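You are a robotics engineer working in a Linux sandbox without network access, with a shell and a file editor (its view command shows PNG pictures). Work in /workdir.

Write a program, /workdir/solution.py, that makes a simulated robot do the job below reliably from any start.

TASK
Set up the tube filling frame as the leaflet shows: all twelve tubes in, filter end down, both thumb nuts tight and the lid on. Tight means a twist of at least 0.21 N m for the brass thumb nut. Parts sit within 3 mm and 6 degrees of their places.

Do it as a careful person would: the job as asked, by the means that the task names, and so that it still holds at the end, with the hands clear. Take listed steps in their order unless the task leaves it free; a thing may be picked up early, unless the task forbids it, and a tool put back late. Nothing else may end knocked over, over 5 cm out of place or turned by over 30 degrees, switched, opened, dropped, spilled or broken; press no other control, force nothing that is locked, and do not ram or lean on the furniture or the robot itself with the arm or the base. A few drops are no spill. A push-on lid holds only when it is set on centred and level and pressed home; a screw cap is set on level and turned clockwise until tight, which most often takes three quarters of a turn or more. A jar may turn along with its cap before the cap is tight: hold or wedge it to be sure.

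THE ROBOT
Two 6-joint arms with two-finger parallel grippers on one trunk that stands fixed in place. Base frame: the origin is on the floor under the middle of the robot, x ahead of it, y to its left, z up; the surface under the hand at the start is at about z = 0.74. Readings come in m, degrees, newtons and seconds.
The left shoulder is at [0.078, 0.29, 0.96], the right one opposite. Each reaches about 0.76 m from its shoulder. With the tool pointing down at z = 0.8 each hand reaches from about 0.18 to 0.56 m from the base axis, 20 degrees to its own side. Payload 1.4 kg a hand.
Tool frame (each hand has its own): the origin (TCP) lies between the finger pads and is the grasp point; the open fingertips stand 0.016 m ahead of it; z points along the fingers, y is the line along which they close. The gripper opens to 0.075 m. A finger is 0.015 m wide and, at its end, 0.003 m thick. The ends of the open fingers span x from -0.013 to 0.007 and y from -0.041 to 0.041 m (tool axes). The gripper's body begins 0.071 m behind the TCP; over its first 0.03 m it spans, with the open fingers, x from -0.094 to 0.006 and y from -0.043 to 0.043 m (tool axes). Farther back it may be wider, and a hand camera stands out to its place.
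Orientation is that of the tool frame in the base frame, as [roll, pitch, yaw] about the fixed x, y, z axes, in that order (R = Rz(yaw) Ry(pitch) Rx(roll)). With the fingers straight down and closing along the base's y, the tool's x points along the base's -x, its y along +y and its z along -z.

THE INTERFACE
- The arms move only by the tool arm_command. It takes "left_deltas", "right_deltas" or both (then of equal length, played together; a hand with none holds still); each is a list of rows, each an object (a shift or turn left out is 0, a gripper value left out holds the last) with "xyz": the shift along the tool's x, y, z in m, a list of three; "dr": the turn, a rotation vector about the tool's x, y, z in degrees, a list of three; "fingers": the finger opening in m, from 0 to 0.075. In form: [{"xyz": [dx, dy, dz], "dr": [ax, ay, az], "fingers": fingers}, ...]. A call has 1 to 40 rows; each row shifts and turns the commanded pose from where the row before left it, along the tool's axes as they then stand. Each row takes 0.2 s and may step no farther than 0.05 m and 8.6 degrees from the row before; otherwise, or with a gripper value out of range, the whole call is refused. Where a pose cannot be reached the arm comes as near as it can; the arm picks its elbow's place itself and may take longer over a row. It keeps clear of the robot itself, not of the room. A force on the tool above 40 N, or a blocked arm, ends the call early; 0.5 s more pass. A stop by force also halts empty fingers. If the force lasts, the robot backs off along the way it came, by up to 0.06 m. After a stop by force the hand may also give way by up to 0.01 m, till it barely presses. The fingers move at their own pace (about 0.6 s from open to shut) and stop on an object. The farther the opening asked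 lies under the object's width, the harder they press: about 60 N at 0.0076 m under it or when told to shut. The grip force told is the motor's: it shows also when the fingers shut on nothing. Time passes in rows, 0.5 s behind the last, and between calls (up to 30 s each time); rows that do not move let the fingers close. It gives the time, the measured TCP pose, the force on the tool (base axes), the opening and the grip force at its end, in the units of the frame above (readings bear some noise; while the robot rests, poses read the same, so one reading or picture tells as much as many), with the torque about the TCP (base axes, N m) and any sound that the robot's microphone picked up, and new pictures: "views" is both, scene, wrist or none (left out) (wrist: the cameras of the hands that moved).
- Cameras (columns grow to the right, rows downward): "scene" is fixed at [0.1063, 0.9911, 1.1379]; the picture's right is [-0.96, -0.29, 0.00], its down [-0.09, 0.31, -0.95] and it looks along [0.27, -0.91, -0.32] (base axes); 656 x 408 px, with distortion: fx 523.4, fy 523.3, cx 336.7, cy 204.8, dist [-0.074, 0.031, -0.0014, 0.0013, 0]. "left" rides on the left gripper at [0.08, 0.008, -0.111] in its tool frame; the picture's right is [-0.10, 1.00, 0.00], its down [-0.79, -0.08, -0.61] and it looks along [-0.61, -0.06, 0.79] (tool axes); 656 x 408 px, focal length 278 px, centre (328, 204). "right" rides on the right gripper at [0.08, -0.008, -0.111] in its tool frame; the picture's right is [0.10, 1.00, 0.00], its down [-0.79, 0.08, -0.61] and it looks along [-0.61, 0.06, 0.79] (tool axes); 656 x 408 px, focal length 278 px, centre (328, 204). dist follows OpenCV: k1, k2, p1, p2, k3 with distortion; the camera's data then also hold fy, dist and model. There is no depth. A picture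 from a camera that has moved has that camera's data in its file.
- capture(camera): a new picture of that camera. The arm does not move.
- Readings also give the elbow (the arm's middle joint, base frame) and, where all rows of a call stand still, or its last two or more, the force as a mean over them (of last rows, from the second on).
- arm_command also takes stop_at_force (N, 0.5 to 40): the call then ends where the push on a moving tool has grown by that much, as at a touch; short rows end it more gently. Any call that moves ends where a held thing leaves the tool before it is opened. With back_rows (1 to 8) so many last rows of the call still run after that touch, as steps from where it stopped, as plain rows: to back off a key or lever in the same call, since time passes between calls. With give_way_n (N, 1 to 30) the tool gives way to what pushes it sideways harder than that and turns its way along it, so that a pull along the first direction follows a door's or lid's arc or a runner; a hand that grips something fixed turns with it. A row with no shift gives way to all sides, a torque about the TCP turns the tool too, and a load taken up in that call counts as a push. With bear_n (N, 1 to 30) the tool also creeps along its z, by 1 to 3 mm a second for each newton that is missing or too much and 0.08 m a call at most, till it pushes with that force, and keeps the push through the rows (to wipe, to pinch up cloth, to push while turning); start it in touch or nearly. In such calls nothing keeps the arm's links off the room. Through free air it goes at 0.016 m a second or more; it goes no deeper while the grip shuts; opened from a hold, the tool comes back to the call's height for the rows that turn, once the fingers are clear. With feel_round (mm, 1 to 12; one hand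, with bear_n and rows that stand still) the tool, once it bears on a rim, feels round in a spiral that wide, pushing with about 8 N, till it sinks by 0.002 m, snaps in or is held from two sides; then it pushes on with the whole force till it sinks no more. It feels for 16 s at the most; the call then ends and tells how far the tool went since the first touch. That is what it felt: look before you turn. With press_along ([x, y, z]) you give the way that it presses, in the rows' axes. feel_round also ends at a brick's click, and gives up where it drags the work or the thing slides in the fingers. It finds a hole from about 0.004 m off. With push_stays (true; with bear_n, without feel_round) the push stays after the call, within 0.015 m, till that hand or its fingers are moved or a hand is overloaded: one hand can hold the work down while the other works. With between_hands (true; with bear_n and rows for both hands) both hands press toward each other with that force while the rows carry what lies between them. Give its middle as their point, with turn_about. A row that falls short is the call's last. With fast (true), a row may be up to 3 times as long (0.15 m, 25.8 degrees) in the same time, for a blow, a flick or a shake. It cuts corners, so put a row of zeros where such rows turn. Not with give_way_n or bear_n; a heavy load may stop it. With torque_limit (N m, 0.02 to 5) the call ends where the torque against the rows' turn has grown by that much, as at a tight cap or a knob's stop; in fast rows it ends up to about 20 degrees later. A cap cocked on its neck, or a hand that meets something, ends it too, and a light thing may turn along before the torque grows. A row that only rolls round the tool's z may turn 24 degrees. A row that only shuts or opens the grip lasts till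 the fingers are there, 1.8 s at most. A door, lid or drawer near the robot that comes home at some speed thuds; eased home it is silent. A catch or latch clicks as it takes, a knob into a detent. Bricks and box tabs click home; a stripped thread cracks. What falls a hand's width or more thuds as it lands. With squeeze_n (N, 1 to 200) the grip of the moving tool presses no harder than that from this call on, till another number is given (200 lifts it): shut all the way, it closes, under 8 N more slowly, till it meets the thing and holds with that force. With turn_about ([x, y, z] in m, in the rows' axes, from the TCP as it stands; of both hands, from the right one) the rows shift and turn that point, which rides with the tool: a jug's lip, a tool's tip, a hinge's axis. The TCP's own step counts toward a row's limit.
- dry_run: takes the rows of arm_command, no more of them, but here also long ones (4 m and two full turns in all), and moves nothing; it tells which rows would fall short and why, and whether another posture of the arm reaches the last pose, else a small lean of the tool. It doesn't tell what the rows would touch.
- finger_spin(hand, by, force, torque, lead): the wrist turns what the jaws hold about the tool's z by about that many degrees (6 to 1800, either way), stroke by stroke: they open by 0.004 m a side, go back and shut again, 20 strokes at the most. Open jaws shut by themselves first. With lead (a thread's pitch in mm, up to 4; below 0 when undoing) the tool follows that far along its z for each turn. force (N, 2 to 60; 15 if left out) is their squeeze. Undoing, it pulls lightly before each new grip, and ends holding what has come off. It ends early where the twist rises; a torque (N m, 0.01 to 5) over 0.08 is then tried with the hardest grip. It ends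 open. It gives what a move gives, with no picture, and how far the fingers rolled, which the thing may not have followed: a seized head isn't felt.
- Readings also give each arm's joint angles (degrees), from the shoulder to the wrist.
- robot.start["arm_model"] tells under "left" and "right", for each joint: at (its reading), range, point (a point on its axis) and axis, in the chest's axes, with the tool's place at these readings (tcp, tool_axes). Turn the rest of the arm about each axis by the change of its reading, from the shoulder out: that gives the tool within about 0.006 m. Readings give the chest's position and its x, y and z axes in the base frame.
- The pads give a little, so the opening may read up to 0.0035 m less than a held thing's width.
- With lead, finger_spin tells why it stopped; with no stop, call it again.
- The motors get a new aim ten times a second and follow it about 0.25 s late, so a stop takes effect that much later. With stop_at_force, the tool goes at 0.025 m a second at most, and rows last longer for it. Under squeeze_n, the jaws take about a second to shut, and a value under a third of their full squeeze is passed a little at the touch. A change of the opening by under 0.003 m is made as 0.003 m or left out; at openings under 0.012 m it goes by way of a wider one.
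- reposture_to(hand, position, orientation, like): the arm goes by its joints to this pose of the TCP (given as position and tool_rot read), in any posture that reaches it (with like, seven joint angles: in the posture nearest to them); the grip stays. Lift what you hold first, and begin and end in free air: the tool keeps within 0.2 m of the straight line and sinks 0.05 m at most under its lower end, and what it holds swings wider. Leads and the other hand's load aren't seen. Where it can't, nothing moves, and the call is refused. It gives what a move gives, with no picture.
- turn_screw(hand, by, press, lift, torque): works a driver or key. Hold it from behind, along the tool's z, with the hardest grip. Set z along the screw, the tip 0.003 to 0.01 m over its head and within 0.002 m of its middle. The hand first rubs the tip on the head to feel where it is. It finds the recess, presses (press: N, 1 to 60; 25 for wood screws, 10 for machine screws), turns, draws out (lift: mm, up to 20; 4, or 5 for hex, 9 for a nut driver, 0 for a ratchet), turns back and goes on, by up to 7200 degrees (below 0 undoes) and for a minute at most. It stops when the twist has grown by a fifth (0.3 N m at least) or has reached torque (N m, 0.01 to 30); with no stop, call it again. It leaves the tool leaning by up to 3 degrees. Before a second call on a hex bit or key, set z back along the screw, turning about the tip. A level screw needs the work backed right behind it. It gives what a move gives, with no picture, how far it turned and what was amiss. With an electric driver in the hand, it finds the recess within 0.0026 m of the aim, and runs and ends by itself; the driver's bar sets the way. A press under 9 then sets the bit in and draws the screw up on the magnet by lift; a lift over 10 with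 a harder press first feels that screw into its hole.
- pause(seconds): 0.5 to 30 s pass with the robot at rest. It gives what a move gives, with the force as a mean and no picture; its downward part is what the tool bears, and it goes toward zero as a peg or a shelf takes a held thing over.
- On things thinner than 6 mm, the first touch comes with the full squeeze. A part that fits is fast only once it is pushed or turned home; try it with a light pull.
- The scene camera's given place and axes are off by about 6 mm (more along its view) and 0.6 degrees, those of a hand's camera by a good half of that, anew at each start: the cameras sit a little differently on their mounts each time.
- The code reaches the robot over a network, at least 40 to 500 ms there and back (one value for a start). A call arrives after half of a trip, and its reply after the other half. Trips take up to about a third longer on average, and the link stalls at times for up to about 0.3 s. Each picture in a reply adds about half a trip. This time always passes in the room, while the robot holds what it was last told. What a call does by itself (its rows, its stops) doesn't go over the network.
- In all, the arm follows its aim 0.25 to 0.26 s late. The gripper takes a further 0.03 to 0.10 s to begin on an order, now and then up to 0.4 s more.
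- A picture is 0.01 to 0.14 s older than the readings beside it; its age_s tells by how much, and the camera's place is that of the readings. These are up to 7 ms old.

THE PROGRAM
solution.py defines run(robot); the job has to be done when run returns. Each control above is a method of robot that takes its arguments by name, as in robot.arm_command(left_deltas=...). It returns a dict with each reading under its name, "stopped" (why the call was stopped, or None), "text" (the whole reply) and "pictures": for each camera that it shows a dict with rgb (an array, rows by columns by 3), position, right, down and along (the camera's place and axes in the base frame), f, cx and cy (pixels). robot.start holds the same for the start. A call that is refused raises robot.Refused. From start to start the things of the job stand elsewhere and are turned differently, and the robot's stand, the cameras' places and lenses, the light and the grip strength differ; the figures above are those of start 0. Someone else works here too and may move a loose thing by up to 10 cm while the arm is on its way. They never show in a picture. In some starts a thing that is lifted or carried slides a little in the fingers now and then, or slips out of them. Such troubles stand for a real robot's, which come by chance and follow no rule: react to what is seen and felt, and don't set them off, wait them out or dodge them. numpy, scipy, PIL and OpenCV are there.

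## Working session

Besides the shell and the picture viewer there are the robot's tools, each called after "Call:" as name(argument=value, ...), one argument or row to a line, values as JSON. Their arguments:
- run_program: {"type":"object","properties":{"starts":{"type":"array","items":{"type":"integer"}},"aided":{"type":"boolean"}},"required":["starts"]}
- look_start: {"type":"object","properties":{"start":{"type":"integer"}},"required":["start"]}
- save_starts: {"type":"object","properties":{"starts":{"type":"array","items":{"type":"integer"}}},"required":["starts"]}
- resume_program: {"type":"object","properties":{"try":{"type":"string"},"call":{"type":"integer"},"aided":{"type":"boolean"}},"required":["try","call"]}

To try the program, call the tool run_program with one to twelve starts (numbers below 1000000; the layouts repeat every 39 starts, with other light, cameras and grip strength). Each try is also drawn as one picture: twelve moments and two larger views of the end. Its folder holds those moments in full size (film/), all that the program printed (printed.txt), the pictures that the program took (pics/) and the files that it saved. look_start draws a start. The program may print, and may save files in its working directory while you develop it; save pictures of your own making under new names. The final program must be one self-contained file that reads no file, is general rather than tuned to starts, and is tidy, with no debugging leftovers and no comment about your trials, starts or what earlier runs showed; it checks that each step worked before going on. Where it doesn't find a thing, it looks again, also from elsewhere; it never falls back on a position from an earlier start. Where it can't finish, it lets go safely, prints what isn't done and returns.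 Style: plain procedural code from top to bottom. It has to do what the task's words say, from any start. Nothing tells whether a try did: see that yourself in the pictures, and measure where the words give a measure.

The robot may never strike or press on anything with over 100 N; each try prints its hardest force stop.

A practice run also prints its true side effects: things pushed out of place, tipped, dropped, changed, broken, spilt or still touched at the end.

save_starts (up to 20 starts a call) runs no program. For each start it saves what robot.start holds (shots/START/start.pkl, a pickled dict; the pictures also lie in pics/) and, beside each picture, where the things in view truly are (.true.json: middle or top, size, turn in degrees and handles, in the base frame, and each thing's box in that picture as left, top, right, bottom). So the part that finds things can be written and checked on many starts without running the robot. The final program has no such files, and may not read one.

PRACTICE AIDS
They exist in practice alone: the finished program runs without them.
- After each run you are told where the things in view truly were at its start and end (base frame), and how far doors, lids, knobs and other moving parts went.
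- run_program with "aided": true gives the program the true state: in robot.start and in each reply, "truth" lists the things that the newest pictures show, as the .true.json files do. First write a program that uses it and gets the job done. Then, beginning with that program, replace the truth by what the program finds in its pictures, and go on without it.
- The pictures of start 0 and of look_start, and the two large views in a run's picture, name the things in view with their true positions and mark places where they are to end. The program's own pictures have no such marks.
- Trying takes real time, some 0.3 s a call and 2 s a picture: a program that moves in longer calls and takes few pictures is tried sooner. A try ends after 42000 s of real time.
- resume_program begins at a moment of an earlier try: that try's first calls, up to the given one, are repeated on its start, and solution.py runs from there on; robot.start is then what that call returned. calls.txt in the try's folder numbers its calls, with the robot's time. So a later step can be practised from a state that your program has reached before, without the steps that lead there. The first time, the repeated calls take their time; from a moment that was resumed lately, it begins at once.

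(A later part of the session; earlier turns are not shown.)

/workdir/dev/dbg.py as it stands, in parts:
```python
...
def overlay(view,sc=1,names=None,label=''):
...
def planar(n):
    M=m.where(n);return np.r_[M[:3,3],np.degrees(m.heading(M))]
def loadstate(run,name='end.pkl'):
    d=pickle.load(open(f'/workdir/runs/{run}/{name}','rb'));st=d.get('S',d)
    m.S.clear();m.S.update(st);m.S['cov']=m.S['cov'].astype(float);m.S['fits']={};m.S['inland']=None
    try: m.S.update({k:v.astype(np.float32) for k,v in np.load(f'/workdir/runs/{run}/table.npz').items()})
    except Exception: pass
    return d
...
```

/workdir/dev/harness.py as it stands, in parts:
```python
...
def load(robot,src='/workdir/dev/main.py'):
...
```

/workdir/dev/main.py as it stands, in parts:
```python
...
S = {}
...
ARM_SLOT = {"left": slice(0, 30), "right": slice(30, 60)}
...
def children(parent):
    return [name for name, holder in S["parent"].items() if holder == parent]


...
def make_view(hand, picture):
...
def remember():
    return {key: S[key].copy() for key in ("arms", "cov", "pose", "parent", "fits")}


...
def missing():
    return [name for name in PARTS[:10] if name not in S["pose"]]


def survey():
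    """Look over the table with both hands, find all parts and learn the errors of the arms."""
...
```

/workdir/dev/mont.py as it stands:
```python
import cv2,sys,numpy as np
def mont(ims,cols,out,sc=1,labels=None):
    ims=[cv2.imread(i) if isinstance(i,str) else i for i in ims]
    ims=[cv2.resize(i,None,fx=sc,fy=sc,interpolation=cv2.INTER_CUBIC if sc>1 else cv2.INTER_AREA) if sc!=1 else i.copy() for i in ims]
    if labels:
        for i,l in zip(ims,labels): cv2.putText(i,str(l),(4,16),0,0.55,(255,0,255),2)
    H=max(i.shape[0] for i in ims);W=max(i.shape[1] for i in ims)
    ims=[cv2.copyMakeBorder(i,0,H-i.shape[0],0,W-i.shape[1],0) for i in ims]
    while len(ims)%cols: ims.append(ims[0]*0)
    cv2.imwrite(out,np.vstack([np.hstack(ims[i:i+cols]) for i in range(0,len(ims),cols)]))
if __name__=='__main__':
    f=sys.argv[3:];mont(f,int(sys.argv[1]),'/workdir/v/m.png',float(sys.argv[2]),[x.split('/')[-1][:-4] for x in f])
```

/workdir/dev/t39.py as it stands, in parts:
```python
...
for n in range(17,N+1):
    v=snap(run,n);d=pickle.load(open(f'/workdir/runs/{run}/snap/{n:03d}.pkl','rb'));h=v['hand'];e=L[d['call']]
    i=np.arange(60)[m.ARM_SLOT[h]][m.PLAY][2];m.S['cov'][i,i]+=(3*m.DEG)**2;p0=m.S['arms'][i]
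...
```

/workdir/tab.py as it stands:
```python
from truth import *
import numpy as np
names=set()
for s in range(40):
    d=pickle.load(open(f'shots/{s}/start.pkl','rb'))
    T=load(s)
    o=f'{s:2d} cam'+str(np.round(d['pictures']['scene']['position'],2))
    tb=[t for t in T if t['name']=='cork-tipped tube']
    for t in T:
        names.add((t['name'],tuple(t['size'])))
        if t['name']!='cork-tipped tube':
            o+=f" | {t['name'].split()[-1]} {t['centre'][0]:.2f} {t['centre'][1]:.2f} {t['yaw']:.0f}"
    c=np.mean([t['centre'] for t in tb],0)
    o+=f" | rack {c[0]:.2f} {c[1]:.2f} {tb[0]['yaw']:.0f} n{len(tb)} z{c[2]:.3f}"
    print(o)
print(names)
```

```bash
cd /workdir; cat solution.py; cat dev/harness.py; cat dev/dbg.py; cat dev/sim.py; cat dev/ed.py; cat dev/t40.py; python3 tab.py | head -50
```

```text
import sys;sys.path.insert(0,'/workdir/dev')
import harness
def run(robot):
    harness.job(robot,tubes=2,tight=False)
"""dev wrapper: logs calls, snapshots the state at each picture, traces functions"""
import pickle,shutil,time,sys,importlib.util,traceback,numpy as np,cv2,os,glob
np.set_printoptions(precision=1,suppress=True,linewidth=200)
TRUE={'filling frame base':'base','red rubber pad':'pad','white tube block':'block','black sleeve':'sleeve','cork-tipped tube':'tube','funnel tray':'tray','yellow lid':'lid','brass thumb nut':'nut','wooden tube rack':'rack'}
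class Proxy:
    def __init__(s,robot,m): s.r=robot;s.m=m;s.n=0;s.start=robot.start;s.Refused=robot.Refused;s.f=open('log.pkl','wb');s.t=0
    def __getattr__(s,k):
        def call(**a):
            r=getattr(s.r,k)(**a);s.n+=1;s.t=r.get('time_s',s.t)
            pickle.dump(dict(n=s.n,call=k,args=a,reply={x:y for x,y in r.items() if x not in('pictures','arm_model')},aim=dict(s.m.S['aim']),slack=dict(s.m.S['slack'])),s.f);s.f.flush()
            odd=[l for l in r.get('text','').split('\n') if l and not l.startswith(('left_','right_','chest','time_s','taken','truth','stops so far')) and 'joints allow' not in l and 'picture' not in l and 'camera' not in l]
            if odd: s.m.trace('  !',' | '.join(odd).replace('(the readings are from after the stop); the commanded pose is now the measured one','')[:200])
            return r
        return call
def state(m): 
    S=m.S;return {k:(S[k].astype(np.float32) if k=='cov' else S[k]) for k in S if k not in('robot','fits','ground','inland','chances','reply','views')}
def brief(a):
    if isinstance(a,np.ndarray):
        if a.shape==(4,4): return f'<{a[0,3]:.0f},{a[1,3]:.0f},{a[2,3]:.0f}>'
        return np.array2string(a,precision=1) if a.size<5 else f'#{len(a)}'
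    if isinstance(a,dict): return '{}' if 'shown' not in a else ''
    if isinstance(a,(list,tuple)): return '('+','.join(brief(x) for x in a[:4])+')'
    if callable(a): return getattr(a,'__name__','f')
    if isinstance(a,(float,np.floating)): return f'{a:.1f}'
    return str(a)
TRACED='persist pick put_in_frame put_on_table tow haul thread let_go locate search tighten stroke watch_over recover grip forget detect tow_or_clear'.split()
def load(robot,src='/workdir/dev/main.py'):
    shutil.copy(src,'main_used.py');sp=importlib.util.spec_from_file_location('main','main_used.py');m=importlib.util.module_from_spec(sp);sp.loader.exec_module(m)
    P=Proxy(robot,m);tf=open('trace.txt','w');os.makedirs('snap',exist_ok=True);os.makedirs('ck',exist_ok=True);m.count=0;depth=[0]
    def trace(*a): print(f'c{P.n} p{m.count} t{P.t:.0f}',' '*depth[0],*a,file=tf,flush=True)
    m.trace=trace;mv=m.make_view
    def make_view(hand,pic):
        m.count+=1;cv2.imwrite(f'snap/{m.count:03d}.png',pic['rgb'][...,::-1])
        pickle.dump(dict(S=state(m),hand=hand,call=P.n,pic={k:v for k,v in pic.items() if k!='rgb'},truth=m.S['reply'].get('truth')),open(f'snap/{m.count:03d}.pkl','wb'))
        return mv(hand,pic)
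    m.make_view=make_view;mt=m.map_table
    def map_table(v):
        mt(v);np.savez_compressed('table.npz',**{k:m.S[k].astype(np.float16) for k in('ground','inland','chances')})
    m.map_table=map_table
    def wrap(name):
        f=getattr(m,name)
        def g(*a,**k):
            if name=='detect' and not m.S.get('surveyed'): return f(*a,**k)
            trace(name,*[brief(x) for x in a]);depth[0]+=1
            if name=='persist': m.S['surveyed']=1;pickle.dump(dict(S=state(m),done=list(m.done)),open(f'ck/{P.n}.pkl','wb'))
            try: r=f(*a,**k)
            except RuntimeError as e:
                if not getattr(e,'told',0): trace('RAISE',str(e)[:70]);e.told=1
                raise
            finally: depth[0]-=1
            if name in('grip','haul','stroke'): h=a[0];R=m.S['reply'];trace(' =',r,f"open {m.S['opening'][h]:.1f} {'grip' if name=='grip' else 'G'} {R[h+'_finger_force']} F",R[h+'_contact_force'],'T',R[h+'_torque'])
            if name=='detect': trace(' =',round(r,2))
            return r
        g.__name__=name;setattr(m,name,g)
    for n in TRACED:
        if hasattr(m,n): wrap(n)
    ob=m.observe
    def observe(v):
        r=ob(v);sh=lambda s:' '.join(sorted(n.replace(' ','').replace('tube','t').replace('sleeve','s') for n in s))
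        bad=set(m.S['pose'])-v['shown']-v['hidden'];held=''
        for h in m.SIDE:
            for n in m.children(h):
                held+=f" held {n} {'ok' if n in v['shown'] else 'hid' if n in v['hidden'] else 'BAD'} {brief(m.where(n)[:3,3])}"
        trace(' see',v['hand'][0],len(v['shown']),'bad:',sh(bad),held);return r
    m.observe=observe
    se=m.seat_errors
    def seat_errors(name,seat):
        r=se(name,seat);h=m.carrier(name);k=m.kind(name);d=m.where(name)[:3,3]-(m.where(m.SEATS[k][0])@seat)[:3,3]-(0,0,m.SEATS[k][3])
        rad=m.unit((m.where(name)-m.SHOULDER[h])[:3,3]*(1,1,0));B=np.array([rad,np.cross((0,0,1),rad),(0,0,1)])
        trace(' err',k,B@d,f'side {r[0]:.1f} top {r[1]-m.SEATS[k][3]:.1f}','F',(B@m.S['reply'][h+'_contact_force']));return r
    m.seat_errors=seat_errors
    m.done=[]
    if os.environ.get('SKIPLOST','1')=='1':
        srch=m.search
        def search(name):
            if m.kind(name)!='tube': return srch(name)
            trace('LOST',name);m.set_pose(name,'block',m.where('block')@m.shift(0,-300,-900),m.spread(.1,.1))
        m.search=search
    return m,P
def save(m,name='end.pkl'): pickle.dump(state(m),open(name,'wb'))
def restore(m,P,run,call):
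    d=pickle.load(open(f'/workdir/runs/{run}/ck/{call}.pkl','rb'));m.S.clear();m.S.update(d['S']);m.S.setdefault('lead',{});m.S.update(robot=P,fits={},cov=m.S['cov'].astype(float))
    shutil.copy(f'/workdir/runs/{run}/table.npz','table.npz');m.S.update({k:v.astype(np.float32) for k,v in np.load('table.npz').items()})
    m.note_readings(P.start);m.done[:]=d['done'];P.n=call
def job(robot,upto=None,resume=None,before=None,tubes=12,tight=True):
    m,P=load(robot)
    if resume: restore(m,P,*resume)
    else: m.begin(P)
    if upto: m.STEPS=m.STEPS[:m.STEPS.index(upto)+1]
    m.STEPS=[x for x in m.STEPS if x not in m.TUBES[tubes:] and (tight or not x.startswith('tight'))]
    m.print=lambda *a:m.trace('PRINT',' '.join(map(str,a))[:50])
    try:
        if before: before(m,P)
        m.assemble(m.done)
    except RuntimeError as e: print('FAILED',e)
    except Exception: print(traceback.format_exc()[-900:])
    save(m);print('done to',m.done[-1:],P.n,'calls',round(P.t),'s',round(time.process_time()),'cpu',sum('Trying' in l for l in open('trace.txt')),'retries')
    return m,P
import cv2,numpy as np,pickle,time
import main as m
from mont import mont
np.set_printoptions(precision=2,suppress=True,linewidth=170)
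def overlay(view,sc=1,names=None,label=''):
    im=view['rgb'].astype(np.uint8)[...,::-1].copy()
    e=cv2.Canny(view['mask'].astype(np.uint8)*255,1,2)>0;im[e]=(255,255,0)
    if sc!=1: im=cv2.resize(im,None,fx=sc,fy=sc,interpolation=cv2.INTER_CUBIC)
    C=m.true_camera(view)[0];B=m.occluders(C)
    for n in names or m.S['pose']:
        L=m.outline(view,n,m.inverse(C)@m.where(n),B)
        if not len(L['pixels']): continue
        o,f=m.find_edges(view,L,2)
        for u,g in zip(L['pixels'],f&(abs(o)<1)): cv2.circle(im,tuple(np.int32(((u+.5)*sc-.5)*8)),6,(0,255,0) if g else (255,0,255),-1,cv2.LINE_AA,3)
    if label: cv2.putText(im,label,(4,im.shape[0]-8),0,.5,(0,255,255),1)
    return im
def planar(n):
    M=m.where(n);return np.r_[M[:3,3],np.degrees(m.heading(M))]
def loadstate(run,name='end.pkl'):
    d=pickle.load(open(f'/workdir/runs/{run}/{name}','rb'));st=d.get('S',d)
    m.S.clear();m.S.update(st);m.S['cov']=m.S['cov'].astype(float);m.S['fits']={};m.S['inland']=None
    try: m.S.update({k:v.astype(np.float32) for k,v in np.load(f'/workdir/runs/{run}/table.npz').items()})
    except Exception: pass
    return d
def snap(run,n):
    d=loadstate(run,f'snap/{n:03d}.pkl');return m.make_view(d['hand'],dict(d['pic'],rgb=cv2.imread(f'/workdir/runs/{run}/snap/{n:03d}.png')[...,::-1]))
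COL=dict(base=(200,90,40),pad=(40,40,220),block=(255,255,255),rack=(90,160,210),tube=(0,0,0),sleeve=(20,20,20),tray=(170,170,170),nut=(0,150,200),lid=(0,230,255))
def topview(label='',marks=()):
    g=m.S['ground'];im=np.dstack([np.clip(150-g*.4,0,255)]*3).astype(np.uint8);im[m.S['inland']>0]=(120,170,140)
    P=lambda p:((np.array(p)[...,:2]-m.GRID_CORNER)[...,::-1]/m.CELL).round().astype(np.int32)
    for n in sorted(m.S['pose'],key=lambda n:m.where(n)[2,3]):
        for pts in m.PART_POINTS[m.kind(n)]:
            h=cv2.convexHull(P(m.apply(m.where(n),pts)));cv2.fillConvexPoly(im,h,COL[m.kind(n)]);cv2.polylines(im,[h],True,(60,60,60),1)
    for h in m.SIDE:
        for r in (490,534,690): cv2.circle(im,P(m.SHOULDER[h][:3,3]),int(r/2),(255,255,0) if r<600 else (255,0,255),1)
    for n,pose,c in marks:
        cv2.polylines(im,[cv2.convexHull(P(m.apply(pose,m.PART_POINTS[m.kind(n)][0])))],True,c,1)
    im=np.ascontiguousarray(im[::-1,::-1][20:420,50:750]);cv2.putText(im,str(label),(4,16),0,.55,(0,255,255),1);return im
"""kinematic dry run of the whole job on a saved survey"""
import sys,build
from dbg import *
from mock import Mock
import types,traceback
def first(run):
    import glob,os
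    c=sorted(int(os.path.basename(f)[:-4]) for f in glob.glob(f'/workdir/runs/{run}/ck/*.pkl'))
    return f'ck/{c[0]}.pkl' if c else 'end.pkl'
def dry(run,verbose=0,tubes=True):
    loadstate(run,first(run));m.S['lead']={};m.S['hold']={};R=Mock(m,0);S=m.S;S.update(robot=R,doubted=set(),last={},random=np.random.default_rng(0))
    for h in m.SIDE:
        P=m.link_frames(h,S['joints'][h])[6];R.r[h+'_position']=list((P[:3,3]+(0,0,740))/1000);R.r[h+'_tool_rot']=list(m.Rotation.from_matrix(P[:3,:3]).as_euler('xyz',degrees=True));R.r[h+'_opening']=0
    m.FRICTION[:]=0;m.STIFFNESS[:]=10**8;m.note_readings(R.r);S['aim']=dict(S['joints']);S['bias']={h:np.zeros(6) for h in m.SIDE};S['slack']={h:np.zeros(6) for h in m.SIDE}
    log=[]
    m.make_view=lambda h,p:dict(hand=h)
    def observe(v): v.update(shown=set(m.PARTS),hidden=set());return v
    m.observe=observe
    def grip(h,n): R.r[h+'_opening']=m.WIDTH[m.kind(n)]/1000;S['opening'][h]=m.WIDTH[m.kind(n)]
    m.grip=grip
    def wrap(name,f):
        o=ORIG.setdefault(name,getattr(m,name))
        def g(*a,**k):
            r=o(*a,**k);t=f(r,*a)
            if t: log.append(t)
            return r
        setattr(m,name,g)
    wrap('tow',lambda r,n,p,w,pa:f'tow:{n}{len(pa)*12-12}')
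    wrap('put_on_table',lambda r,h,n,*a:f'stage:{h[0]}{n}')
    wrap('put_in_frame',lambda r,h,n:r and m.kind(n)!='tube' and f'{h[0]}:{n}'+(f'(drop{S["drop"]:.0f})' if S.get("drop") else ''))
    o=ORIG.setdefault('let_go',m.let_go)
    def let_go(h,n,par,pose,dev): S['drop']=max(0,round(m.where(n)[2,3]-pose[2,3]));return o(h,n,par,pose,dev)
    m.let_go=let_go
    t=time.time();ims=[topview(run)];ok=True
    try:
        m.persist(m.station_base);log.append(f'st{m.station_costs(m.where("base")[None])[0]:.1f}');b=m.where('base');ims=None
        for n in ['pad','block']+['tube']*12+m.SLEEVES+['tray']+m.NUTS+['lid']:
            m.persist(m.advance,m.next_tube() if n=='tube' else n)
            if n in m.NUTS and hasattr(m,'stroke_plan'):
                h,poses=m.stroke_plan(n)[1:];log.append(f'{h[0]}{len(poses)}');S['pose'][n][2,3]=134
    except Exception as e:
        ok=False;log.append(f'FAIL {n if "n" in dir() else ""} {e}')
        if verbose or not isinstance(e,RuntimeError): traceback.print_exc()
    print(run,f'{time.time()-t:.0f}s {R.calls}c',' '.join(log),flush=True)
    fin=topview(run);pickle.dump({k:v for k,v in S.items() if k!='robot'},open('/tmp/simend.pkl','wb'));b=m.where('base');loadstate(run,first(run))
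    return topview(run,[('base',b,(255,255,255))]) if ok else fin
ORIG={}
if __name__=='__main__':
    mont([dry(r,len(sys.argv)==2) for r in sys.argv[1:]],2,'/workdir/v/m.png')
import re
def sub(f,a,b):
    p='/workdir/src/'+f;s=open(p).read();assert s.count(a)==1,(f,s.count(a),a);open(p,'w').write(s.replace(a,b))
def fn(f,name,new):
    """replace a whole top-level function"""
    p='/workdir/src/'+f;s=open(p).read();k=re.search(r'^def '+name+r'\(.*?(?=^\S|\Z)',s[:],re.S|re.M) if 0 else None
    i=s.index('\ndef '+name+'(')+1;j=re.compile(r'\n\n\n(?=\S)|\n*\Z').search(s,i)
    open(p,'w').write(s[:i]+new.strip('\n')+s[j.start():] if new.strip() else s[:i]+s[j.end():])
"""top views at given snaps"""
import sys
from dbg import *
ims=[]
for a in sys.argv[1:]:
    run,n=a.split(':');d=loadstate(run,f'snap/{int(n):03d}.pkl' if n!='e' else 'end.pkl');marks=[]
    import harness
    for t in (d.get('truth') or []):
        k=harness.TRUE.get(t['name'])
        if k and k!='tube': marks.append((k,m.flat(t['centre'][0]*1000,t['centre'][1]*1000,np.radians(t['yaw'])),(0,255,255)))
    ims.append(topview(a,marks)[:,100:600])
mont(ims,3,'/workdir/v/m.png')
 0 cam[0.11 0.99 1.14] | base 0.39 -0.01 -179 | pad 0.57 0.36 -100 | block 0.45 0.34 -98 | sleeve 0.40 0.16 71 | rack 0.31 0.27 -81 n12 z0.796
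 1 cam[0.08 1.3  1.25] | base 0.41 0.12 -12 | pad 0.62 0.27 -90 | block 0.45 0.40 -99 | sleeve 0.43 -0.29 18 | rack 0.31 0.32 -81 n12 z0.796
 2 cam[-0.07  0.94  1.11] | base 0.38 0.16 88 | pad 0.58 0.44 -89 | block 0.50 0.48 -90 | sleeve 0.43 -0.27 -169 | rack 0.34 0.45 -113 n12 z0.796
 3 cam[0.07 1.32 1.27] | base 0.53 0.09 -93 | pad 0.65 0.33 94 | block 0.50 0.41 -79 | sleeve 0.44 0.14 148 | rack 0.35 0.37 -85 n12 z0.796
 4 cam[0.3  0.99 1.27] | base 0.64 0.13 167 | pad 0.73 0.43 -73 | block 0.61 0.44 -90 | sleeve 0.56 -0.03 75 | rack 0.50 0.35 -92 n12 z0.796
 5 cam[-0.24  1.36  1.14] | base 0.53 0.08 -166 | pad 0.66 0.51 90 | block 0.50 0.44 -101 | sleeve 0.43 0.20 -142 | rack 0.37 0.44 -97 n12 z0.796
 6 cam[0.06 0.92 1.08] | base 0.49 -0.17 -90 | pad 0.61 0.31 -93 | block 0.52 0.27 -87 | sleeve 0.37 -0.45 -99 | rack 0.37 0.22 -84 n12 z0.796
 7 cam[-0.07 -0.86  1.24] | base 0.56 -0.04 -2 | pad 0.70 0.21 84 | block 0.55 0.28 -89 | sleeve 0.41 0.07 148 | rack 0.39 0.22 -96 n12 z0.796
 8 cam[-0.2  -1.21  1.35] | base 0.53 -0.07 169 | pad 0.64 0.14 100 | block 0.50 0.45 -101 | sleeve 0.46 -0.21 173 | rack 0.39 0.19 -90 n12 z0.796
 9 cam[-0.01  0.86  1.24] | base 0.50 0.00 -100 | pad 0.59 0.33 -82 | block 0.45 0.29 -84 | sleeve 0.30 -0.20 42 | rack 0.30 0.30 -84 n12 z0.796
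10 cam[0.08 0.88 1.17] | base 0.52 -0.00 -87 | pad 0.66 0.32 101 | block 0.48 0.31 -91 | sleeve 0.44 -0.06 -76 | rack 0.33 0.20 -91 n12 z0.796
11 cam[-0.01 -0.79  1.16] | base 0.52 0.05 -173 | pad 0.61 0.26 -68 | block 0.49 0.37 -90 | sleeve 0.38 -0.23 75 | rack 0.38 0.35 -93 n12 z0.796
12 cam[-0.07 -1.07  1.38] | base 0.57 -0.08 3 | pad 0.72 0.27 -89 | block 0.60 0.23 -101 | sleeve 0.40 0.05 55 | rack 0.47 0.22 -98 n12 z0.796
13 cam[ 0.3  -0.76  1.12] | base 0.47 0.21 11 | pad 0.64 0.47 -92 | block 0.50 0.50 -98 | sleeve 0.67 0.07 93 | rack 0.37 0.45 -75 n12 z0.796
14 cam[-0.94  2.44  1.64] | base 0.59 0.10 -105 | pad 0.78 0.49 137 | block 0.59 0.44 -84 | sleeve 0.51 -0.15 -138 | sleeve 0.70 -0.09 109 | rack 0.47 0.39 -79 n11 z0.796
15 cam[ 0.28 -1.04  1.08] | base 0.42 0.06 19 | pad 0.69 0.28 73 | block 0.44 0.38 92 | sleeve 0.52 -0.10 65 | rack 0.33 0.27 -81 n12 z0.796
16 cam[0.05 1.31 1.34] | base 0.52 0.16 -12 | pad 0.64 0.48 -40 | block 0.47 0.40 -93 | sleeve 0.30 0.10 101 | rack 0.34 0.39 -101 n12 z0.796
17 cam[ 0.04 -0.85  1.07] | base 0.52 -0.11 71 | pad 0.67 0.32 -73 | block 0.54 0.27 -90 | sleeve 0.56 0.10 119 | rack 0.43 0.26 -72 n12 z0.796
18 cam[-0.21  1.23  1.37] | base 0.57 0.11 -112 | pad 0.56 0.42 111 | block 0.43 0.45 -88 | sleeve 0.26 -0.08 -121 | rack 0.32 0.31 -76 n12 z0.796
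19 cam[0.27 0.88 1.26] | base 0.49 0.03 47 | pad 0.63 0.33 -103 | block 0.50 0.33 -98 | sleeve 0.61 -0.17 111 | rack 0.40 0.28 -91 n12 z0.796
20 cam[ 0.18 -0.74  1.18] | base 0.61 0.11 -174 | pad 0.66 0.41 106 | block 0.55 0.21 179 | sleeve 0.42 0.07 -29 | rack 0.47 0.41 -76 n12 z0.796
21 cam[-0.09  0.96  1.12] | base 0.51 0.14 157 | pad 0.61 0.41 -85 | block 0.45 0.44 -80 | sleeve 0.30 -0.04 45 | rack 0.30 0.34 -97 n12 z0.796
22 cam[0.13 1.16 1.38] | base 0.53 0.10 175 | pad 0.75 0.29 -76 | block 0.62 0.33 -80 | sleeve 0.47 -0.06 -36 | rack 0.46 0.28 -105 n12 z0.796
23 cam[ 0.16 -0.95  1.09] | base 0.36 -0.04 172 | pad 0.58 0.26 90 | block 0.46 0.25 -96 | sleeve 0.36 -0.30 100 | rack 0.31 0.19 -89 n12 z0.796
24 cam[-0.09  1.3   1.37] | base 0.55 0.11 -71 | pad 0.64 0.48 -96 | block 0.47 0.49 105 | sleeve 0.39 0.01 174 | rack 0.30 0.31 -77 n12 z0.796
25 cam[ 0.3  -0.13  1.82] | base 0.58 0.19 9 | pad 0.70 0.45 91 | block 0.60 0.40 -87 | sleeve 0.63 0.10 -79 | rack 0.49 0.38 -74 n12 z0.796
26 cam[ 0.02 -0.65  1.07] | base 0.59 0.24 171 | pad 0.72 0.50 62 | block 0.55 0.47 -92 | sleeve 0.58 0.12 46 | rack 0.45 0.44 -93 n12 z0.796
27 cam[0.   0.94 1.13] | base 0.53 0.07 -10 | pad 0.67 0.40 77 | block 0.56 0.40 -94 | sleeve 0.44 0.19 -9 | rack 0.44 0.35 -81 n12 z0.796
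28 cam[-0.12 -1.66  1.54] | base 0.49 -0.06 -75 | pad 0.67 0.27 92 | block 0.50 0.28 -101 | sleeve 0.62 -0.03 -44 | rack 0.36 0.22 -93 n12 z0.796
29 cam[ 0.3  -0.79  1.23] | base 0.41 -0.21 87 | pad 0.63 0.10 90 | block 0.48 0.57 25 | sleeve 0.54 0.16 177 | rack 0.39 0.27 -87 n12 z0.796
30 cam[0.09 0.89 1.22] | base 0.51 -0.00 -100 | pad 0.66 0.27 78 | block 0.52 0.34 -103 | sleeve 0.35 0.01 116 | rack 0.36 0.26 -80 n12 z0.796
31 cam[ 0.25 -0.87  1.19] | base 0.59 0.00 164 | pad 0.76 0.23 -91 | block 0.64 0.27 -93 | sleeve 0.69 -0.29 73 | rack 0.53 0.23 -93 n12 z0.796
32 cam[-0.22 -1.6   1.18] | base 0.57 0.02 -90 | pad 0.72 0.25 -88 | block 0.57 0.34 -100 | sleeve 0.59 -0.28 81 | rack 0.40 0.26 -86 n12 z0.796
33 cam[0.29 1.11 1.16] | base 0.58 0.06 -57 | pad 0.71 0.43 97 | block 0.55 0.44 70 | sleeve 0.65 -0.13 71 | rack 0.39 0.35 -71 n12 z0.796
34 cam[0.22 1.03 1.25] | base 0.51 0.19 26 | pad 0.62 0.48 87 | block 0.50 0.46 -103 | sleeve 0.34 0.27 36 | rack 0.34 0.44 -93 n12 z0.796
35 cam[0.13 1.05 1.08] | base 0.49 0.11 -75 | pad 0.76 0.42 93 | block 0.51 0.46 -84 | sleeve 0.59 -0.14 61 | rack 0.41 0.38 -95 n12 z0.796
36 cam[0.3  0.96 1.06] | base 0.55 -0.00 -72 | pad 0.78 0.22 -112 | block 0.64 0.34 -84 | sleeve 0.44 -0.04 52 | rack 0.50 0.27 -98 n12 z0.796
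37 cam[ 0.17 -1.04  1.19] | base 0.58 -0.07 -128 | pad 0.76 0.20 -96 | block 0.60 0.25 -96 | sleeve 0.41 -0.40 -19 | rack 0.45 0.21 -83 n12 z0.796
38 cam[-0.14 -1.21  1.25] | base 0.56 -0.08 73 | pad 0.71 0.29 -113 | block 0.53 0.35 -92 | sleeve 0.38 -0.06 42 | rack 0.41 0.12 -85 n12 z0.796
39 cam[ 0.06 -0.82  1.07] | base 0.39 -0.01 -179 | pad 0.57 0.36 -100 | block 0.45 0.34 -98 | sleeve 0.40 0.16 71 | rack 0.31 0.27 -81 n12 z0.796
{('black sleeve', (0.022, 0.022, 0.071)), ('cork-tipped tube', (0.008, 0.008, 0.1)), ('filling frame base', (0.27, 0.08, 0.151)), ('red rubber pad', (0.256, 0.056, 0.008)), ('white tube block', (0.256, 0.056, 0.03))}
```

```bash
cd /workdir; ls runs | tail -22; cd dev; python3 -c "import build"; python3 t40.py 036_start231:e 036_start215:e 036_start199:e; cat > t43.py <<'E'
import sys
from dbg import *
for run in sys.argv[1:]:
    import glob,os
    c=sorted(int(os.path.basename(f)[:-4]) for f in glob.glob(f'/workdir/runs/{run}/ck/*.pkl'))
    loadstate(run,f'ck/{c[0]}.pkl' if c else 'end.pkl')
    print(run,' | '.join(f"{n} {planar(n)[0]:.0f},{planar(n)[1]:.0f},{planar(n)[3]:.0f}" for n in ['tray','lid','nut 1','nut 2','sleeve 1','sleeve 2'] if n in m.S['pose']))
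E
python3 t43.py $(cd ../runs; ls -d 035* 036* 023*)
```

```text
028_start9
029_start0
029_start1
029_start23
029_start9
030_start23
031_start23
032_start23
033_start23
034_start23
035_start198
035_start202
035_start205
035_start211
036_start198
036_start199
036_start209
036_start211
036_start215
036_start224
036_start226
036_start231
023_start109 tray 698,-383,-179 | lid 613,-174,4 | nut 1 455,-298,-88 | nut 2 535,-336,92 | sleeve 1 519,-256,-24 | sleeve 2 695,-284,179
023_start80 tray 638,-115,2 | lid 380,-189,178 | nut 1 358,-11,37 | nut 2 262,91,111 | sleeve 1 544,-232,160 | sleeve 2 432,-271,116
023_start82 tray 752,-174,-86 | lid 608,-168,-87 | nut 1 422,-318,94 | nut 2 466,-129,102 | sleeve 1 565,-11,-49 | sleeve 2 687,21,-89
023_start92 tray 776,-234,-141 | lid 502,-314,80 | nut 1 451,-43,-23 | nut 2 582,-201,110 | sleeve 1 686,-89,169 | sleeve 2 489,-148,10
035_start198 tray 542,-189,13 | lid 374,17,34 | nut 1 315,-341,103 | nut 2 677,17,172 | sleeve 1 384,-372,136 | sleeve 2 438,135,-11
035_start202 tray 691,-384,104 | lid 398,-341,101 | nut 1 600,-185,78 | nut 2 506,-175,70 | sleeve 1 578,74,-105 | sleeve 2 408,62,-98
035_start205 tray 641,-246,96 | lid 376,-306,-139 | nut 1 372,-479,104 | nut 2 551,-228,170 | sleeve 1 421,-65,-134 | sleeve 2 608,40,-7
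035_start211 tray 561,-85,70 | lid 308,-105,-85 | nut 1 388,-88,10 | nut 2 282,26,29 | sleeve 1 388,-282,26 | sleeve 2 291,95,-163
036_start198 tray 542,-189,-167 | lid 374,17,-146 | nut 1 315,-341,-92 | nut 2 677,17,-10 | sleeve 1 384,-372,138 | sleeve 2 438,135,3
036_start199 tray 753,-171,-85 | lid 610,-165,93 | nut 1 467,-127,-92 | nut 2 424,-316,27 | sleeve 1 565,-9,6 | sleeve 2 688,24,126
036_start209 tray 776,-234,-141 | lid 501,-313,-100 | nut 1 451,-42,86 | nut 2 582,-200,34 | sleeve 1 489,-147,89 | sleeve 2 686,-89,-70
036_start211 tray 561,-85,70 | lid 308,-105,-85 | nut 1 388,-88,-136 | nut 2 282,26,-177 | sleeve 1 388,-283,20 | sleeve 2 291,95,-32
036_start215 tray 678,-94,-80 | lid 512,-216,131 | nut 1 433,-19,-83 | nut 2 772,-198,-173 | sleeve 1 537,-15,-68 | sleeve 2 420,78,-156
036_start224 tray 648,-181,-122 | lid 498,-271,92 | nut 1 471,-28,-75 | nut 2 491,89,107 | sleeve 1 475,165,-175 | sleeve 2 537,161,-162
036_start226 tray 697,-383,1 | lid 613,-173,-176 | nut 1 455,-297,-2 | nut 2 534,-335,179 | sleeve 1 519,-255,-51 | sleeve 2 694,-283,88
036_start231 tray 799,-199,86 | lid 647,-262,63 | nut 1 507,-201,-69 | nut 2 496,-384,20 | sleeve 1 446,-32,119 | sleeve 2 519,-307,143
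```

View /workdir/v/m.png

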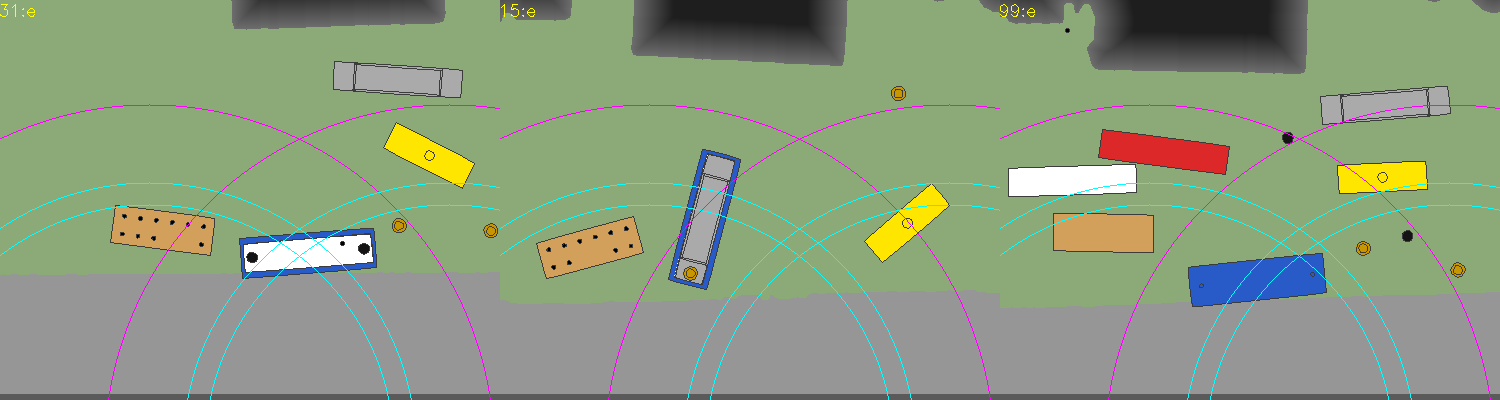

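```bash
cd /workdir/dev; grep -l "survey\|solve_afresh" t*.py; head -30 ../runs/036_start199/trace.txt; cat t19.py; cat mont.py
```

```text
t10.py
t12.py
t15.py
c17 p16 t62  persist station_base
c17 p16 t62   search rack
c18 p17 t74     see r 8 bad:  
c19 p18 t76     see r 6 bad: block 
c19 p18 t76    detect (,) rack <0,0,0> [480.  50.] 170
c19 p18 t76     = 0
c20 p19 t79     see r 7 bad: block 
c20 p19 t79    detect (,,) rack <0,0,0> [480.  50.] 170
c20 p19 t79     = 0
c21 p20 t82     see r 7 bad: block 
c21 p20 t82    detect (,,,) rack <0,0,0> [480.  50.] 220
c21 p20 t82     = 0
c22 p21 t86     see r 7 bad: block 
c22 p21 t86    detect (,,,) rack <0,0,0> [480.  50.] 280
c22 p21 t86     = 0
c23 p22 t90     see l 8 bad:  
c23 p22 t90    detect (,,,) rack <0,0,0> [480.  50.] 360
c23 p22 t90     = 0
c24 p23 t94     see r 2 bad:  
c24 p23 t94    detect (,,,) rack <0,0,0> [480.  50.] 760
c24 p23 t94     = 0
c25 p24 t98     see r 1 bad:  
c25 p24 t98    detect (,,,) rack <0,0,0> [480.  50.] 760
c25 p24 t98     = 0
c26 p25 t102     see r 6 bad:  
c26 p25 t102    detect (,,,) rack <0,0,0> [480.  50.] 760
c26 p25 t102     = 0
c27 p26 t107     see r 7 bad:  
c27 p26 t107    detect (,,,) rack <0,0,0> [480.  50.] 760
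c27 p26 t107     = 0
import sys
from dbg import *
run=sys.argv[1];ims=[];sc=float(sys.argv[2])
for a in sys.argv[3:]:
    n,*box=map(int,a.split(','));v=snap(run,n);m.observe(v);im=overlay(v,sc,label=str(n))
    if box: im=im[int(box[1]*sc):int(box[3]*sc),int(box[0]*sc):int(box[2]*sc)]
    ims.append(im)
mont(ims,2 if len(ims)>1 else 1,'/workdir/v/m.png')
import cv2,sys,numpy as np
def mont(ims,cols,out,sc=1,labels=None):
    ims=[cv2.imread(i) if isinstance(i,str) else i for i in ims]
    ims=[cv2.resize(i,None,fx=sc,fy=sc,interpolation=cv2.INTER_CUBIC if sc>1 else cv2.INTER_AREA) if sc!=1 else i.copy() for i in ims]
    if labels:
        for i,l in zip(ims,labels): cv2.putText(i,str(l),(4,16),0,0.55,(255,0,255),2)
    H=max(i.shape[0] for i in ims);W=max(i.shape[1] for i in ims)
    ims=[cv2.copyMakeBorder(i,0,H-i.shape[0],0,W-i.shape[1],0) for i in ims]
    while len(ims)%cols: ims.append(ims[0]*0)
    cv2.imwrite(out,np.vstack([np.hstack(ims[i:i+cols]) for i in range(0,len(ims),cols)]))
if __name__=='__main__':
    f=sys.argv[3:];mont(f,int(sys.argv[1]),'/workdir/v/m.png',float(sys.argv[2]),[x.split('/')[-1][:-4] for x in f])
```

```bash
cd /workdir/dev; cat > sv.py <<'E'
"""replay the survey of runs from their snaps: sv.py RUN.. (one run: overlays)"""
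import sys,build,types
from dbg import *
def replay(run,verbose=0):
    loadstate(run,'snap/004.pkl');ds=[pickle.load(open(f'/workdir/runs/{run}/snap/{n:03d}.pkl','rb')) for n in range(4,17)]
    rgb=lambda n:cv2.imread(f'/workdir/runs/{run}/snap/{n:03d}.png')[...,::-1]
    loadstate(run,'snap/005.pkl');m.S['inland']=None;m.S.setdefault('doubted',set())
    it=iter(range(5,17))
    def travel(hand,goal,opening=None,look=False):
        n=next(it);d=ds[n-4];m.S['joints']=dict(d['S']['joints']);m.S['opening']=dict(d['S']['opening']);v=m.make_view(d['hand'],dict(d['pic'],rgb=rgb(n)));VS.append(v);return v
    VS=[];m.travel=travel;m.park=lambda h:0;m.set_fingers=lambda *a,**k:None
    m.S['robot']=types.SimpleNamespace(start=dict(pictures=dict(left=None,right=None)))
    mv,ft=m.make_view,m.fit
    m.make_view=lambda h,p:None if p is None else mv(h,p);m.fit=lambda v,*a,**k:None if v is None else ft(v,*a,**k)
    t=time.time();m.survey();m.make_view,m.fit=mv,ft
    import harness
    err=[]
    for tr in ds[-1]['truth'] or []:
        k=harness.TRUE.get(tr['name'])
        if k in('base','pad','block','rack') and k in m.S['pose']: err.append(f"{k} {planar(k)[:2]-1000*np.array(tr['centre'][:2])}")
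    print(run,f'{time.time()-t:.0f}s','missing',m.missing(),'rack',planar('rack'),*err,flush=True);return VS
if __name__=='__main__':
    for run in sys.argv[1:]: VS=replay(run)
    if len(sys.argv)==2: mont([overlay(v) for v in VS[:6]],2,'/workdir/v/m.png')
E
python3 sv.py 036_start199
```

```text
036_start199 9s missing [] rack [497.6 359.3  -0.2  89.1] base [-1.9 16.2] pad [-9.6 19.1] block [-9.2 15.7]
```

View /workdir/v/m.png

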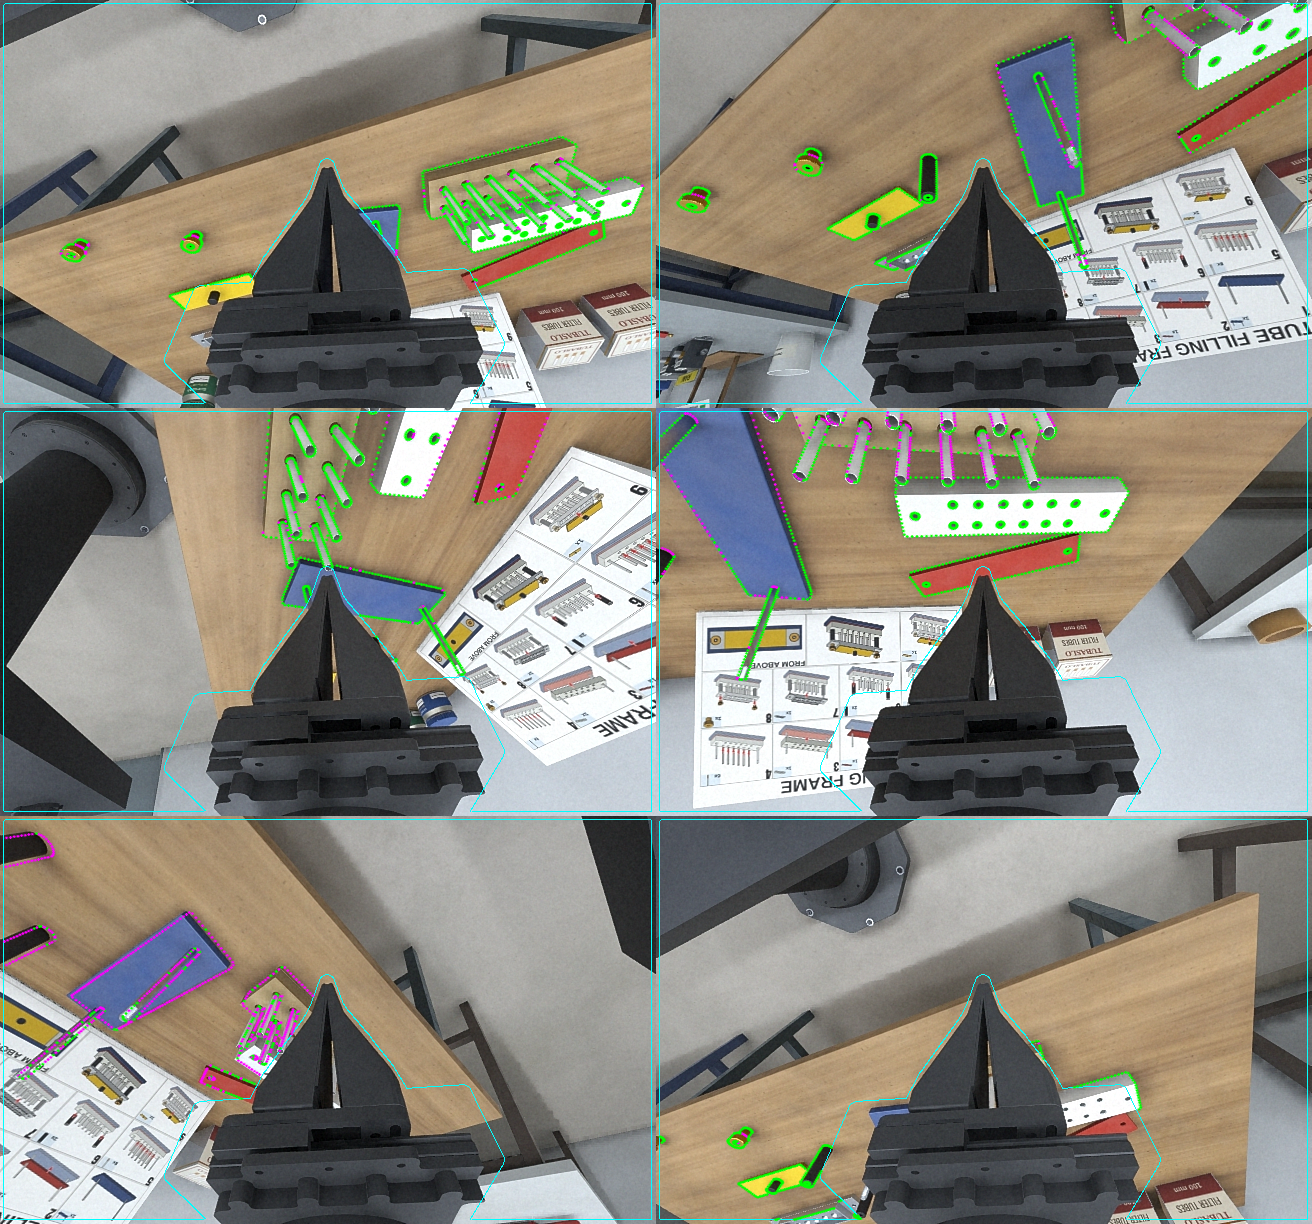

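```bash
cd /workdir/dev; cat > t44.py <<'E'
import sys
from sv import *
import sv
cs,dt,cand=m.colour_score,m.detect,m.candidates
last=[0]
def colour_score(*a): r=cs(*a);last[0]=r.max();return r
def candidates(v,n,*a):
    last[0]=0;r=cand(v,n,*a);last.append(len(r));return r
def detect(v,n,*a):
    r=dt(v,n,*a)
    if len(v)>1: print(f'{n}:{last[0]:.2f}/{last[-1]}/{r:.2f}',end=' ')
    return r
m.colour_score,m.detect,m.candidates=colour_score,detect,candidates
for run in sys.argv[1:]: replay(run)
E
python3 t44.py $(cd ../runs; ls -d 035* 036*) 2>&1 | cut -c1-230
```

```text
tray:0.77/1/0.98 rack:0.90/1/0.85 nut 1:0.94/1/0.87 nut 2:0.77/1/0.83 sleeve 1:0.94/2/1.00 sleeve 2:0.95/1/0.99 035_start198 8s missing [] rack [352.2 373.   -0.1 -85.1] base [-3.  -0.5] pad [-2.3 -0.4] block [-2.   0.1]
tray:0.72/3/0.93 rack:0.69/3/0.68 nut 1:0.94/2/0.84 nut 2:0.94/1/0.78 sleeve 1:0.92/2/0.96 sleeve 2:0.83/1/0.96 035_start202 11s missing [] rack [384.  185.4  -0.2  83.1] base [-7.7 -5.2] pad [-4.3 -6. ] block [-3.5 -4.6]
tray:0.73/3/0.96 rack:0.84/1/0.88 nut 1:0.93/2/0.89 nut 2:0.92/1/0.81 sleeve 1:0.88/2/0.96 sleeve 2:0.81/1/0.93 035_start205 9s missing [] rack [316.8 198.3  -0.1 -91.3] base [-14.6  -3.2] pad [-14.   -3.4] block [-13.8  -2. ]
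tray:0.80/1/0.98 rack:0.65/3/0.85 nut 1:0.95/2/0.87 nut 2:0.85/1/0.81 sleeve 1:0.83/2/1.00 sleeve 2:0.82/1/0.95 035_start211 9s missing [] rack [326.8 386.3  -0.1  79.3] base [-9.5 -0.7] pad [-8.  -1.1] block [-8.1 -0.7]
tray:0.77/2/0.97 rack:0.92/1/0.92 nut 1:0.93/2/0.88 nut 2:0.75/1/0.55 sleeve 1:0.95/2/1.00 sleeve 2:0.95/1/0.99 036_start198 9s missing [] rack [352.1 373.7  -0.1 -85. ] base [-2.6  0.4] pad [-2.3  0.6] block [-2.1  1. ]
tray:0.69/3/0.98 rack:0.84/1/0.92 nut 1:0.95/2/0.90 nut 2:0.95/1/0.91 sleeve 1:0.94/1/0.98 sleeve 2:0.77/2/1.00 036_start199 10s missing [] rack [497.6 359.3  -0.2  89.1] base [-1.9 16.2] pad [-9.6 19.1] block [-9.2 15.7]
tray:0.76/2/0.88 rack:0.79/1/0.89 nut 1:0.94/2/0.88 nut 2:0.94/1/0.89 sleeve 1:0.93/2/1.00 sleeve 2:0.76/2/0.95 036_start209 10s missing [] rack [447.8 391.6  -0.1 -78.5] base [-19.2   4.7] pad [-20.5   5.8] block [-20.8   4.9]
tray:0.79/2/0.99 rack:0.66/2/0.84 nut 1:0.95/2/0.87 nut 2:0.86/1/0.81 sleeve 1:0.85/2/1.00 sleeve 2:0.83/1/0.97 036_start211 11s missing [] rack [327.2 385.9  -0.1  79.3] base [-9.1 -1.1] pad [-7.6 -1.5] block [-7.6 -1. ]
tray:0.75/3/0.97 rack:0.81/1/0.86 nut 1:0.95/2/0.88 nut 2:0.86/1/0.85 sleeve 1:0.91/2/0.99 sleeve 2:0.86/1/0.88 036_start215 10s missing [] rack [462.9 416.2  -0.  -74.9] base [1.6 7.4] pad [-3.3  8.5] block [-0.6  6.8]
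tray:0.77/2/0.95 rack:0.83/1/0.82 nut 1:0.93/2/0.89 nut 2:0.92/1/0.83 sleeve 1:0.87/2/0.95 sleeve 2:0.91/1/0.99 036_start224 10s missing [] rack [385.6 272.   -0.2 -87.4] base [-6. -2.] pad [-2.2 -4.8] block [ 3.9 -2.1]
tray:0.77/1/0.90 rack:0.85/2/0.89 nut 1:0.92/2/0.91 nut 2:0.89/1/0.81 sleeve 1:0.96/2/0.98 sleeve 2:0.92/1/0.96 036_start226 11s missing [] rack [518.7 234.   -0.2  88.2] base [-5.6  7.8] pad [-8.4 10.5] block [-9.4  9.3]
tray:0.66/3/0.99 rack:0.80/1/0.91 nut 1:0.95/2/0.89 nut 2:0.84/1/0.87 sleeve 1:0.91/2/0.98 sleeve 2:0.90/1/0.98 036_start231 10s missing [] rack [499.  271.3  -0.2 -97.8] base [3.9 3.6] pad [2.8 4.7] block [2.9 4.3]
```

```bash
cd /workdir/dev; cat > t45.py <<'E'
from dbg import *
run='036_start199';loadstate(run,'ck/17.pkl')
for n in m.S['pose']: print(n,planar(n))
for h in m.SIDE: print(h,np.degrees(m.S['arms'][m.ARM_SLOT[h]][:6]),m.S['arms'][m.ARM_SLOT[h]][15:24])
import sv
sv.replay(run)
for n in m.children(None): print(n,planar(n))
for h in m.SIDE: print(h,np.degrees(m.S['arms'][m.ARM_SLOT[h]][:6]),m.S['arms'][m.ARM_SLOT[h]][15:24])
E
python3 t45.py; diff <(sed -n '/^def survey/,/^# ---/p' ../runs/036_start199/main_used.py) <(sed -n '/^def survey/,/^# ---/p' main.py); grep -n "rack\|LOST" ../runs/036_start199/trace.txt | head -30 | cut -c1-100 | tail -14
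```

```text
base [634.21 152.46   0.57 -11.1 ]
pad [717.65 450.63  -0.17 108.68]
lid [ 609.66 -165.13    0.03   92.75]
block [602.   454.9   -0.14  91.86]
tray [ 753.47 -170.66    0.31  -85.32]
nut 1 [ 467.49 -126.67    0.07  -91.7 ]
nut 2 [ 424.42 -316.05   -0.01   26.93]
sleeve 1 [565.3   -8.91  -0.42   5.51]
sleeve 2 [687.9   24.27  -0.25 125.61]
left [ 0.27  0.41  0.71  1.52 -2.76  5.5 ] [ 4.87 -0.55 -0.02 -0.    0.    0.   -1.09  1.73 -8.23]
right [ 1.16  0.16 -0.11 -3.41 -0.08  1.12] [-5.29  1.61  0.06 -0.    0.    0.   -1.71  1.67 -5.16]
036_start199 10s missing [] rack [497.6 359.3  -0.2  89.1] base [-1.9 16.2] pad [-9.6 19.1] block [-9.2 15.7]
base [634.1 150.2   0.6 -11.3]
pad [718.4 448.1  -0.1 108.5]
lid [ 608.7 -167.3    0.   -87.4]
block [602.8 452.7  -0.1 -88.3]
tray [ 752.4 -173.2    0.3   94.5]
rack [497.6 359.3  -0.2  89.1]
nut 1 [ 466.6 -128.4    0.1  -90.9]
nut 2 [ 423.  -317.8   -0.   126.5]
sleeve 1 [ 564.8  -10.9   -0.4 -173.7]
sleeve 2 [ 687.4   21.9   -0.2 -143.5]
left [ 0.1  0.3  0.6  1.7 -2.8  5.4] [ 5.7 -1.  -0.6 -0.   0.   0.  -1.   1.7 -8.2]
right [ 1.   0.2 -0.1 -3.4 -0.1  1.1] [-6.8  1.   0.5 -0.   0.   0.  -1.7  1.7 -5.2]
34:c28 p27 t111   LOST tube 1
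35:c28 p27 t111   LOST tube 2
36:c28 p27 t111   LOST tube 3
37:c28 p27 t111   LOST tube 4
38:c28 p27 t111   LOST tube 5
39:c28 p27 t111   LOST tube 6
40:c28 p27 t111   LOST tube 7
41:c28 p27 t111   LOST tube 8
42:c28 p27 t111   LOST tube 9
43:c28 p27 t111   LOST tube 10
44:c28 p27 t111   LOST tube 11
45:c28 p27 t111   LOST tube 12
51:c36 p29 t130      see r 7 bad: rack  held sleeve 1 ok [558.2  -9.9  77.6]
93:c125 p41 t304     detect ({}) rack <0,0,0> [493.3 392.1] 130
```

```bash
cd /workdir/dev; cat > t46.py <<'E'
import sys
from sv import *
dt=m.detect;rng=np.random.default_rng
def detect(v,n,*a):
    if len(v)>1 and n in sys.argv[1].split(','):
        st=m.remember();out=[]
        for seed in range(1,9):
            np.random.default_rng=lambda s:rng(seed);r=dt(v,n,*a);out.append(f'{r:.2f}'+('@%.0f,%.0f'%tuple(planar(n)[:2]) if r else ''));m.S.update({k:x.copy() for k,x in st.items()})
        np.random.default_rng=rng;print(n,*out)
    return dt(v,n,*a)
m.detect=detect
for run in sys.argv[2:]: replay(run)
E
python3 t46.py rack 036_start199 035_start202 036_start211 036_start231 036_start224 | cut -c1-140
```

```text
rack 0.93@498,361 0.93@498,361 0.93@498,360 0.92@497,360 0.93@498,360 0.92@498,360 0.92@498,361 0.93@498,360
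036_start199 21s missing [] rack [497.6 359.3  -0.2  89.1] base [-1.9 16.2] pad [-9.6 19.1] block [-9.2 15.7]
rack 0.69@390,254 0.59@385,223 0.57@385,223 0.67@383,190 0.85@386,230 0.68@382,191 0.69@390,254 0.85@386,230
035_start202 35s missing [] rack [384.  185.4  -0.2  83.1] base [-7.7 -5.2] pad [-4.3 -6. ] block [-3.5 -4.6]
rack 0.84@327,386 0.84@327,385 0.84@327,385 0.84@327,386 0.85@328,386 0.84@328,386 0.84@327,385 0.84@327,385
036_start211 24s missing [] rack [327.2 385.9  -0.1  79.3] base [-9.1 -1.1] pad [-7.6 -1.5] block [-7.6 -1. ]
rack 0.92@505,273 0.91@506,271 0.91@505,273 0.91@506,271 0.91@506,271 0.92@506,271 0.91@505,272 0.92@505,273
036_start231 21s missing [] rack [499.  271.3  -0.2 -97.8] base [3.9 3.6] pad [2.8 4.7] block [2.9 4.3]
rack 0.60@387,271 0.82@387,270 0.60@387,270 0.61@387,271 0.82@387,271 0.61@387,271 0.60@387,271 0.81@386,272
036_start224 20s missing [] rack [385.6 272.   -0.2 -87.4] base [-6. -2.] pad [-2.2 -4.8] block [ 3.9 -2.1]
```

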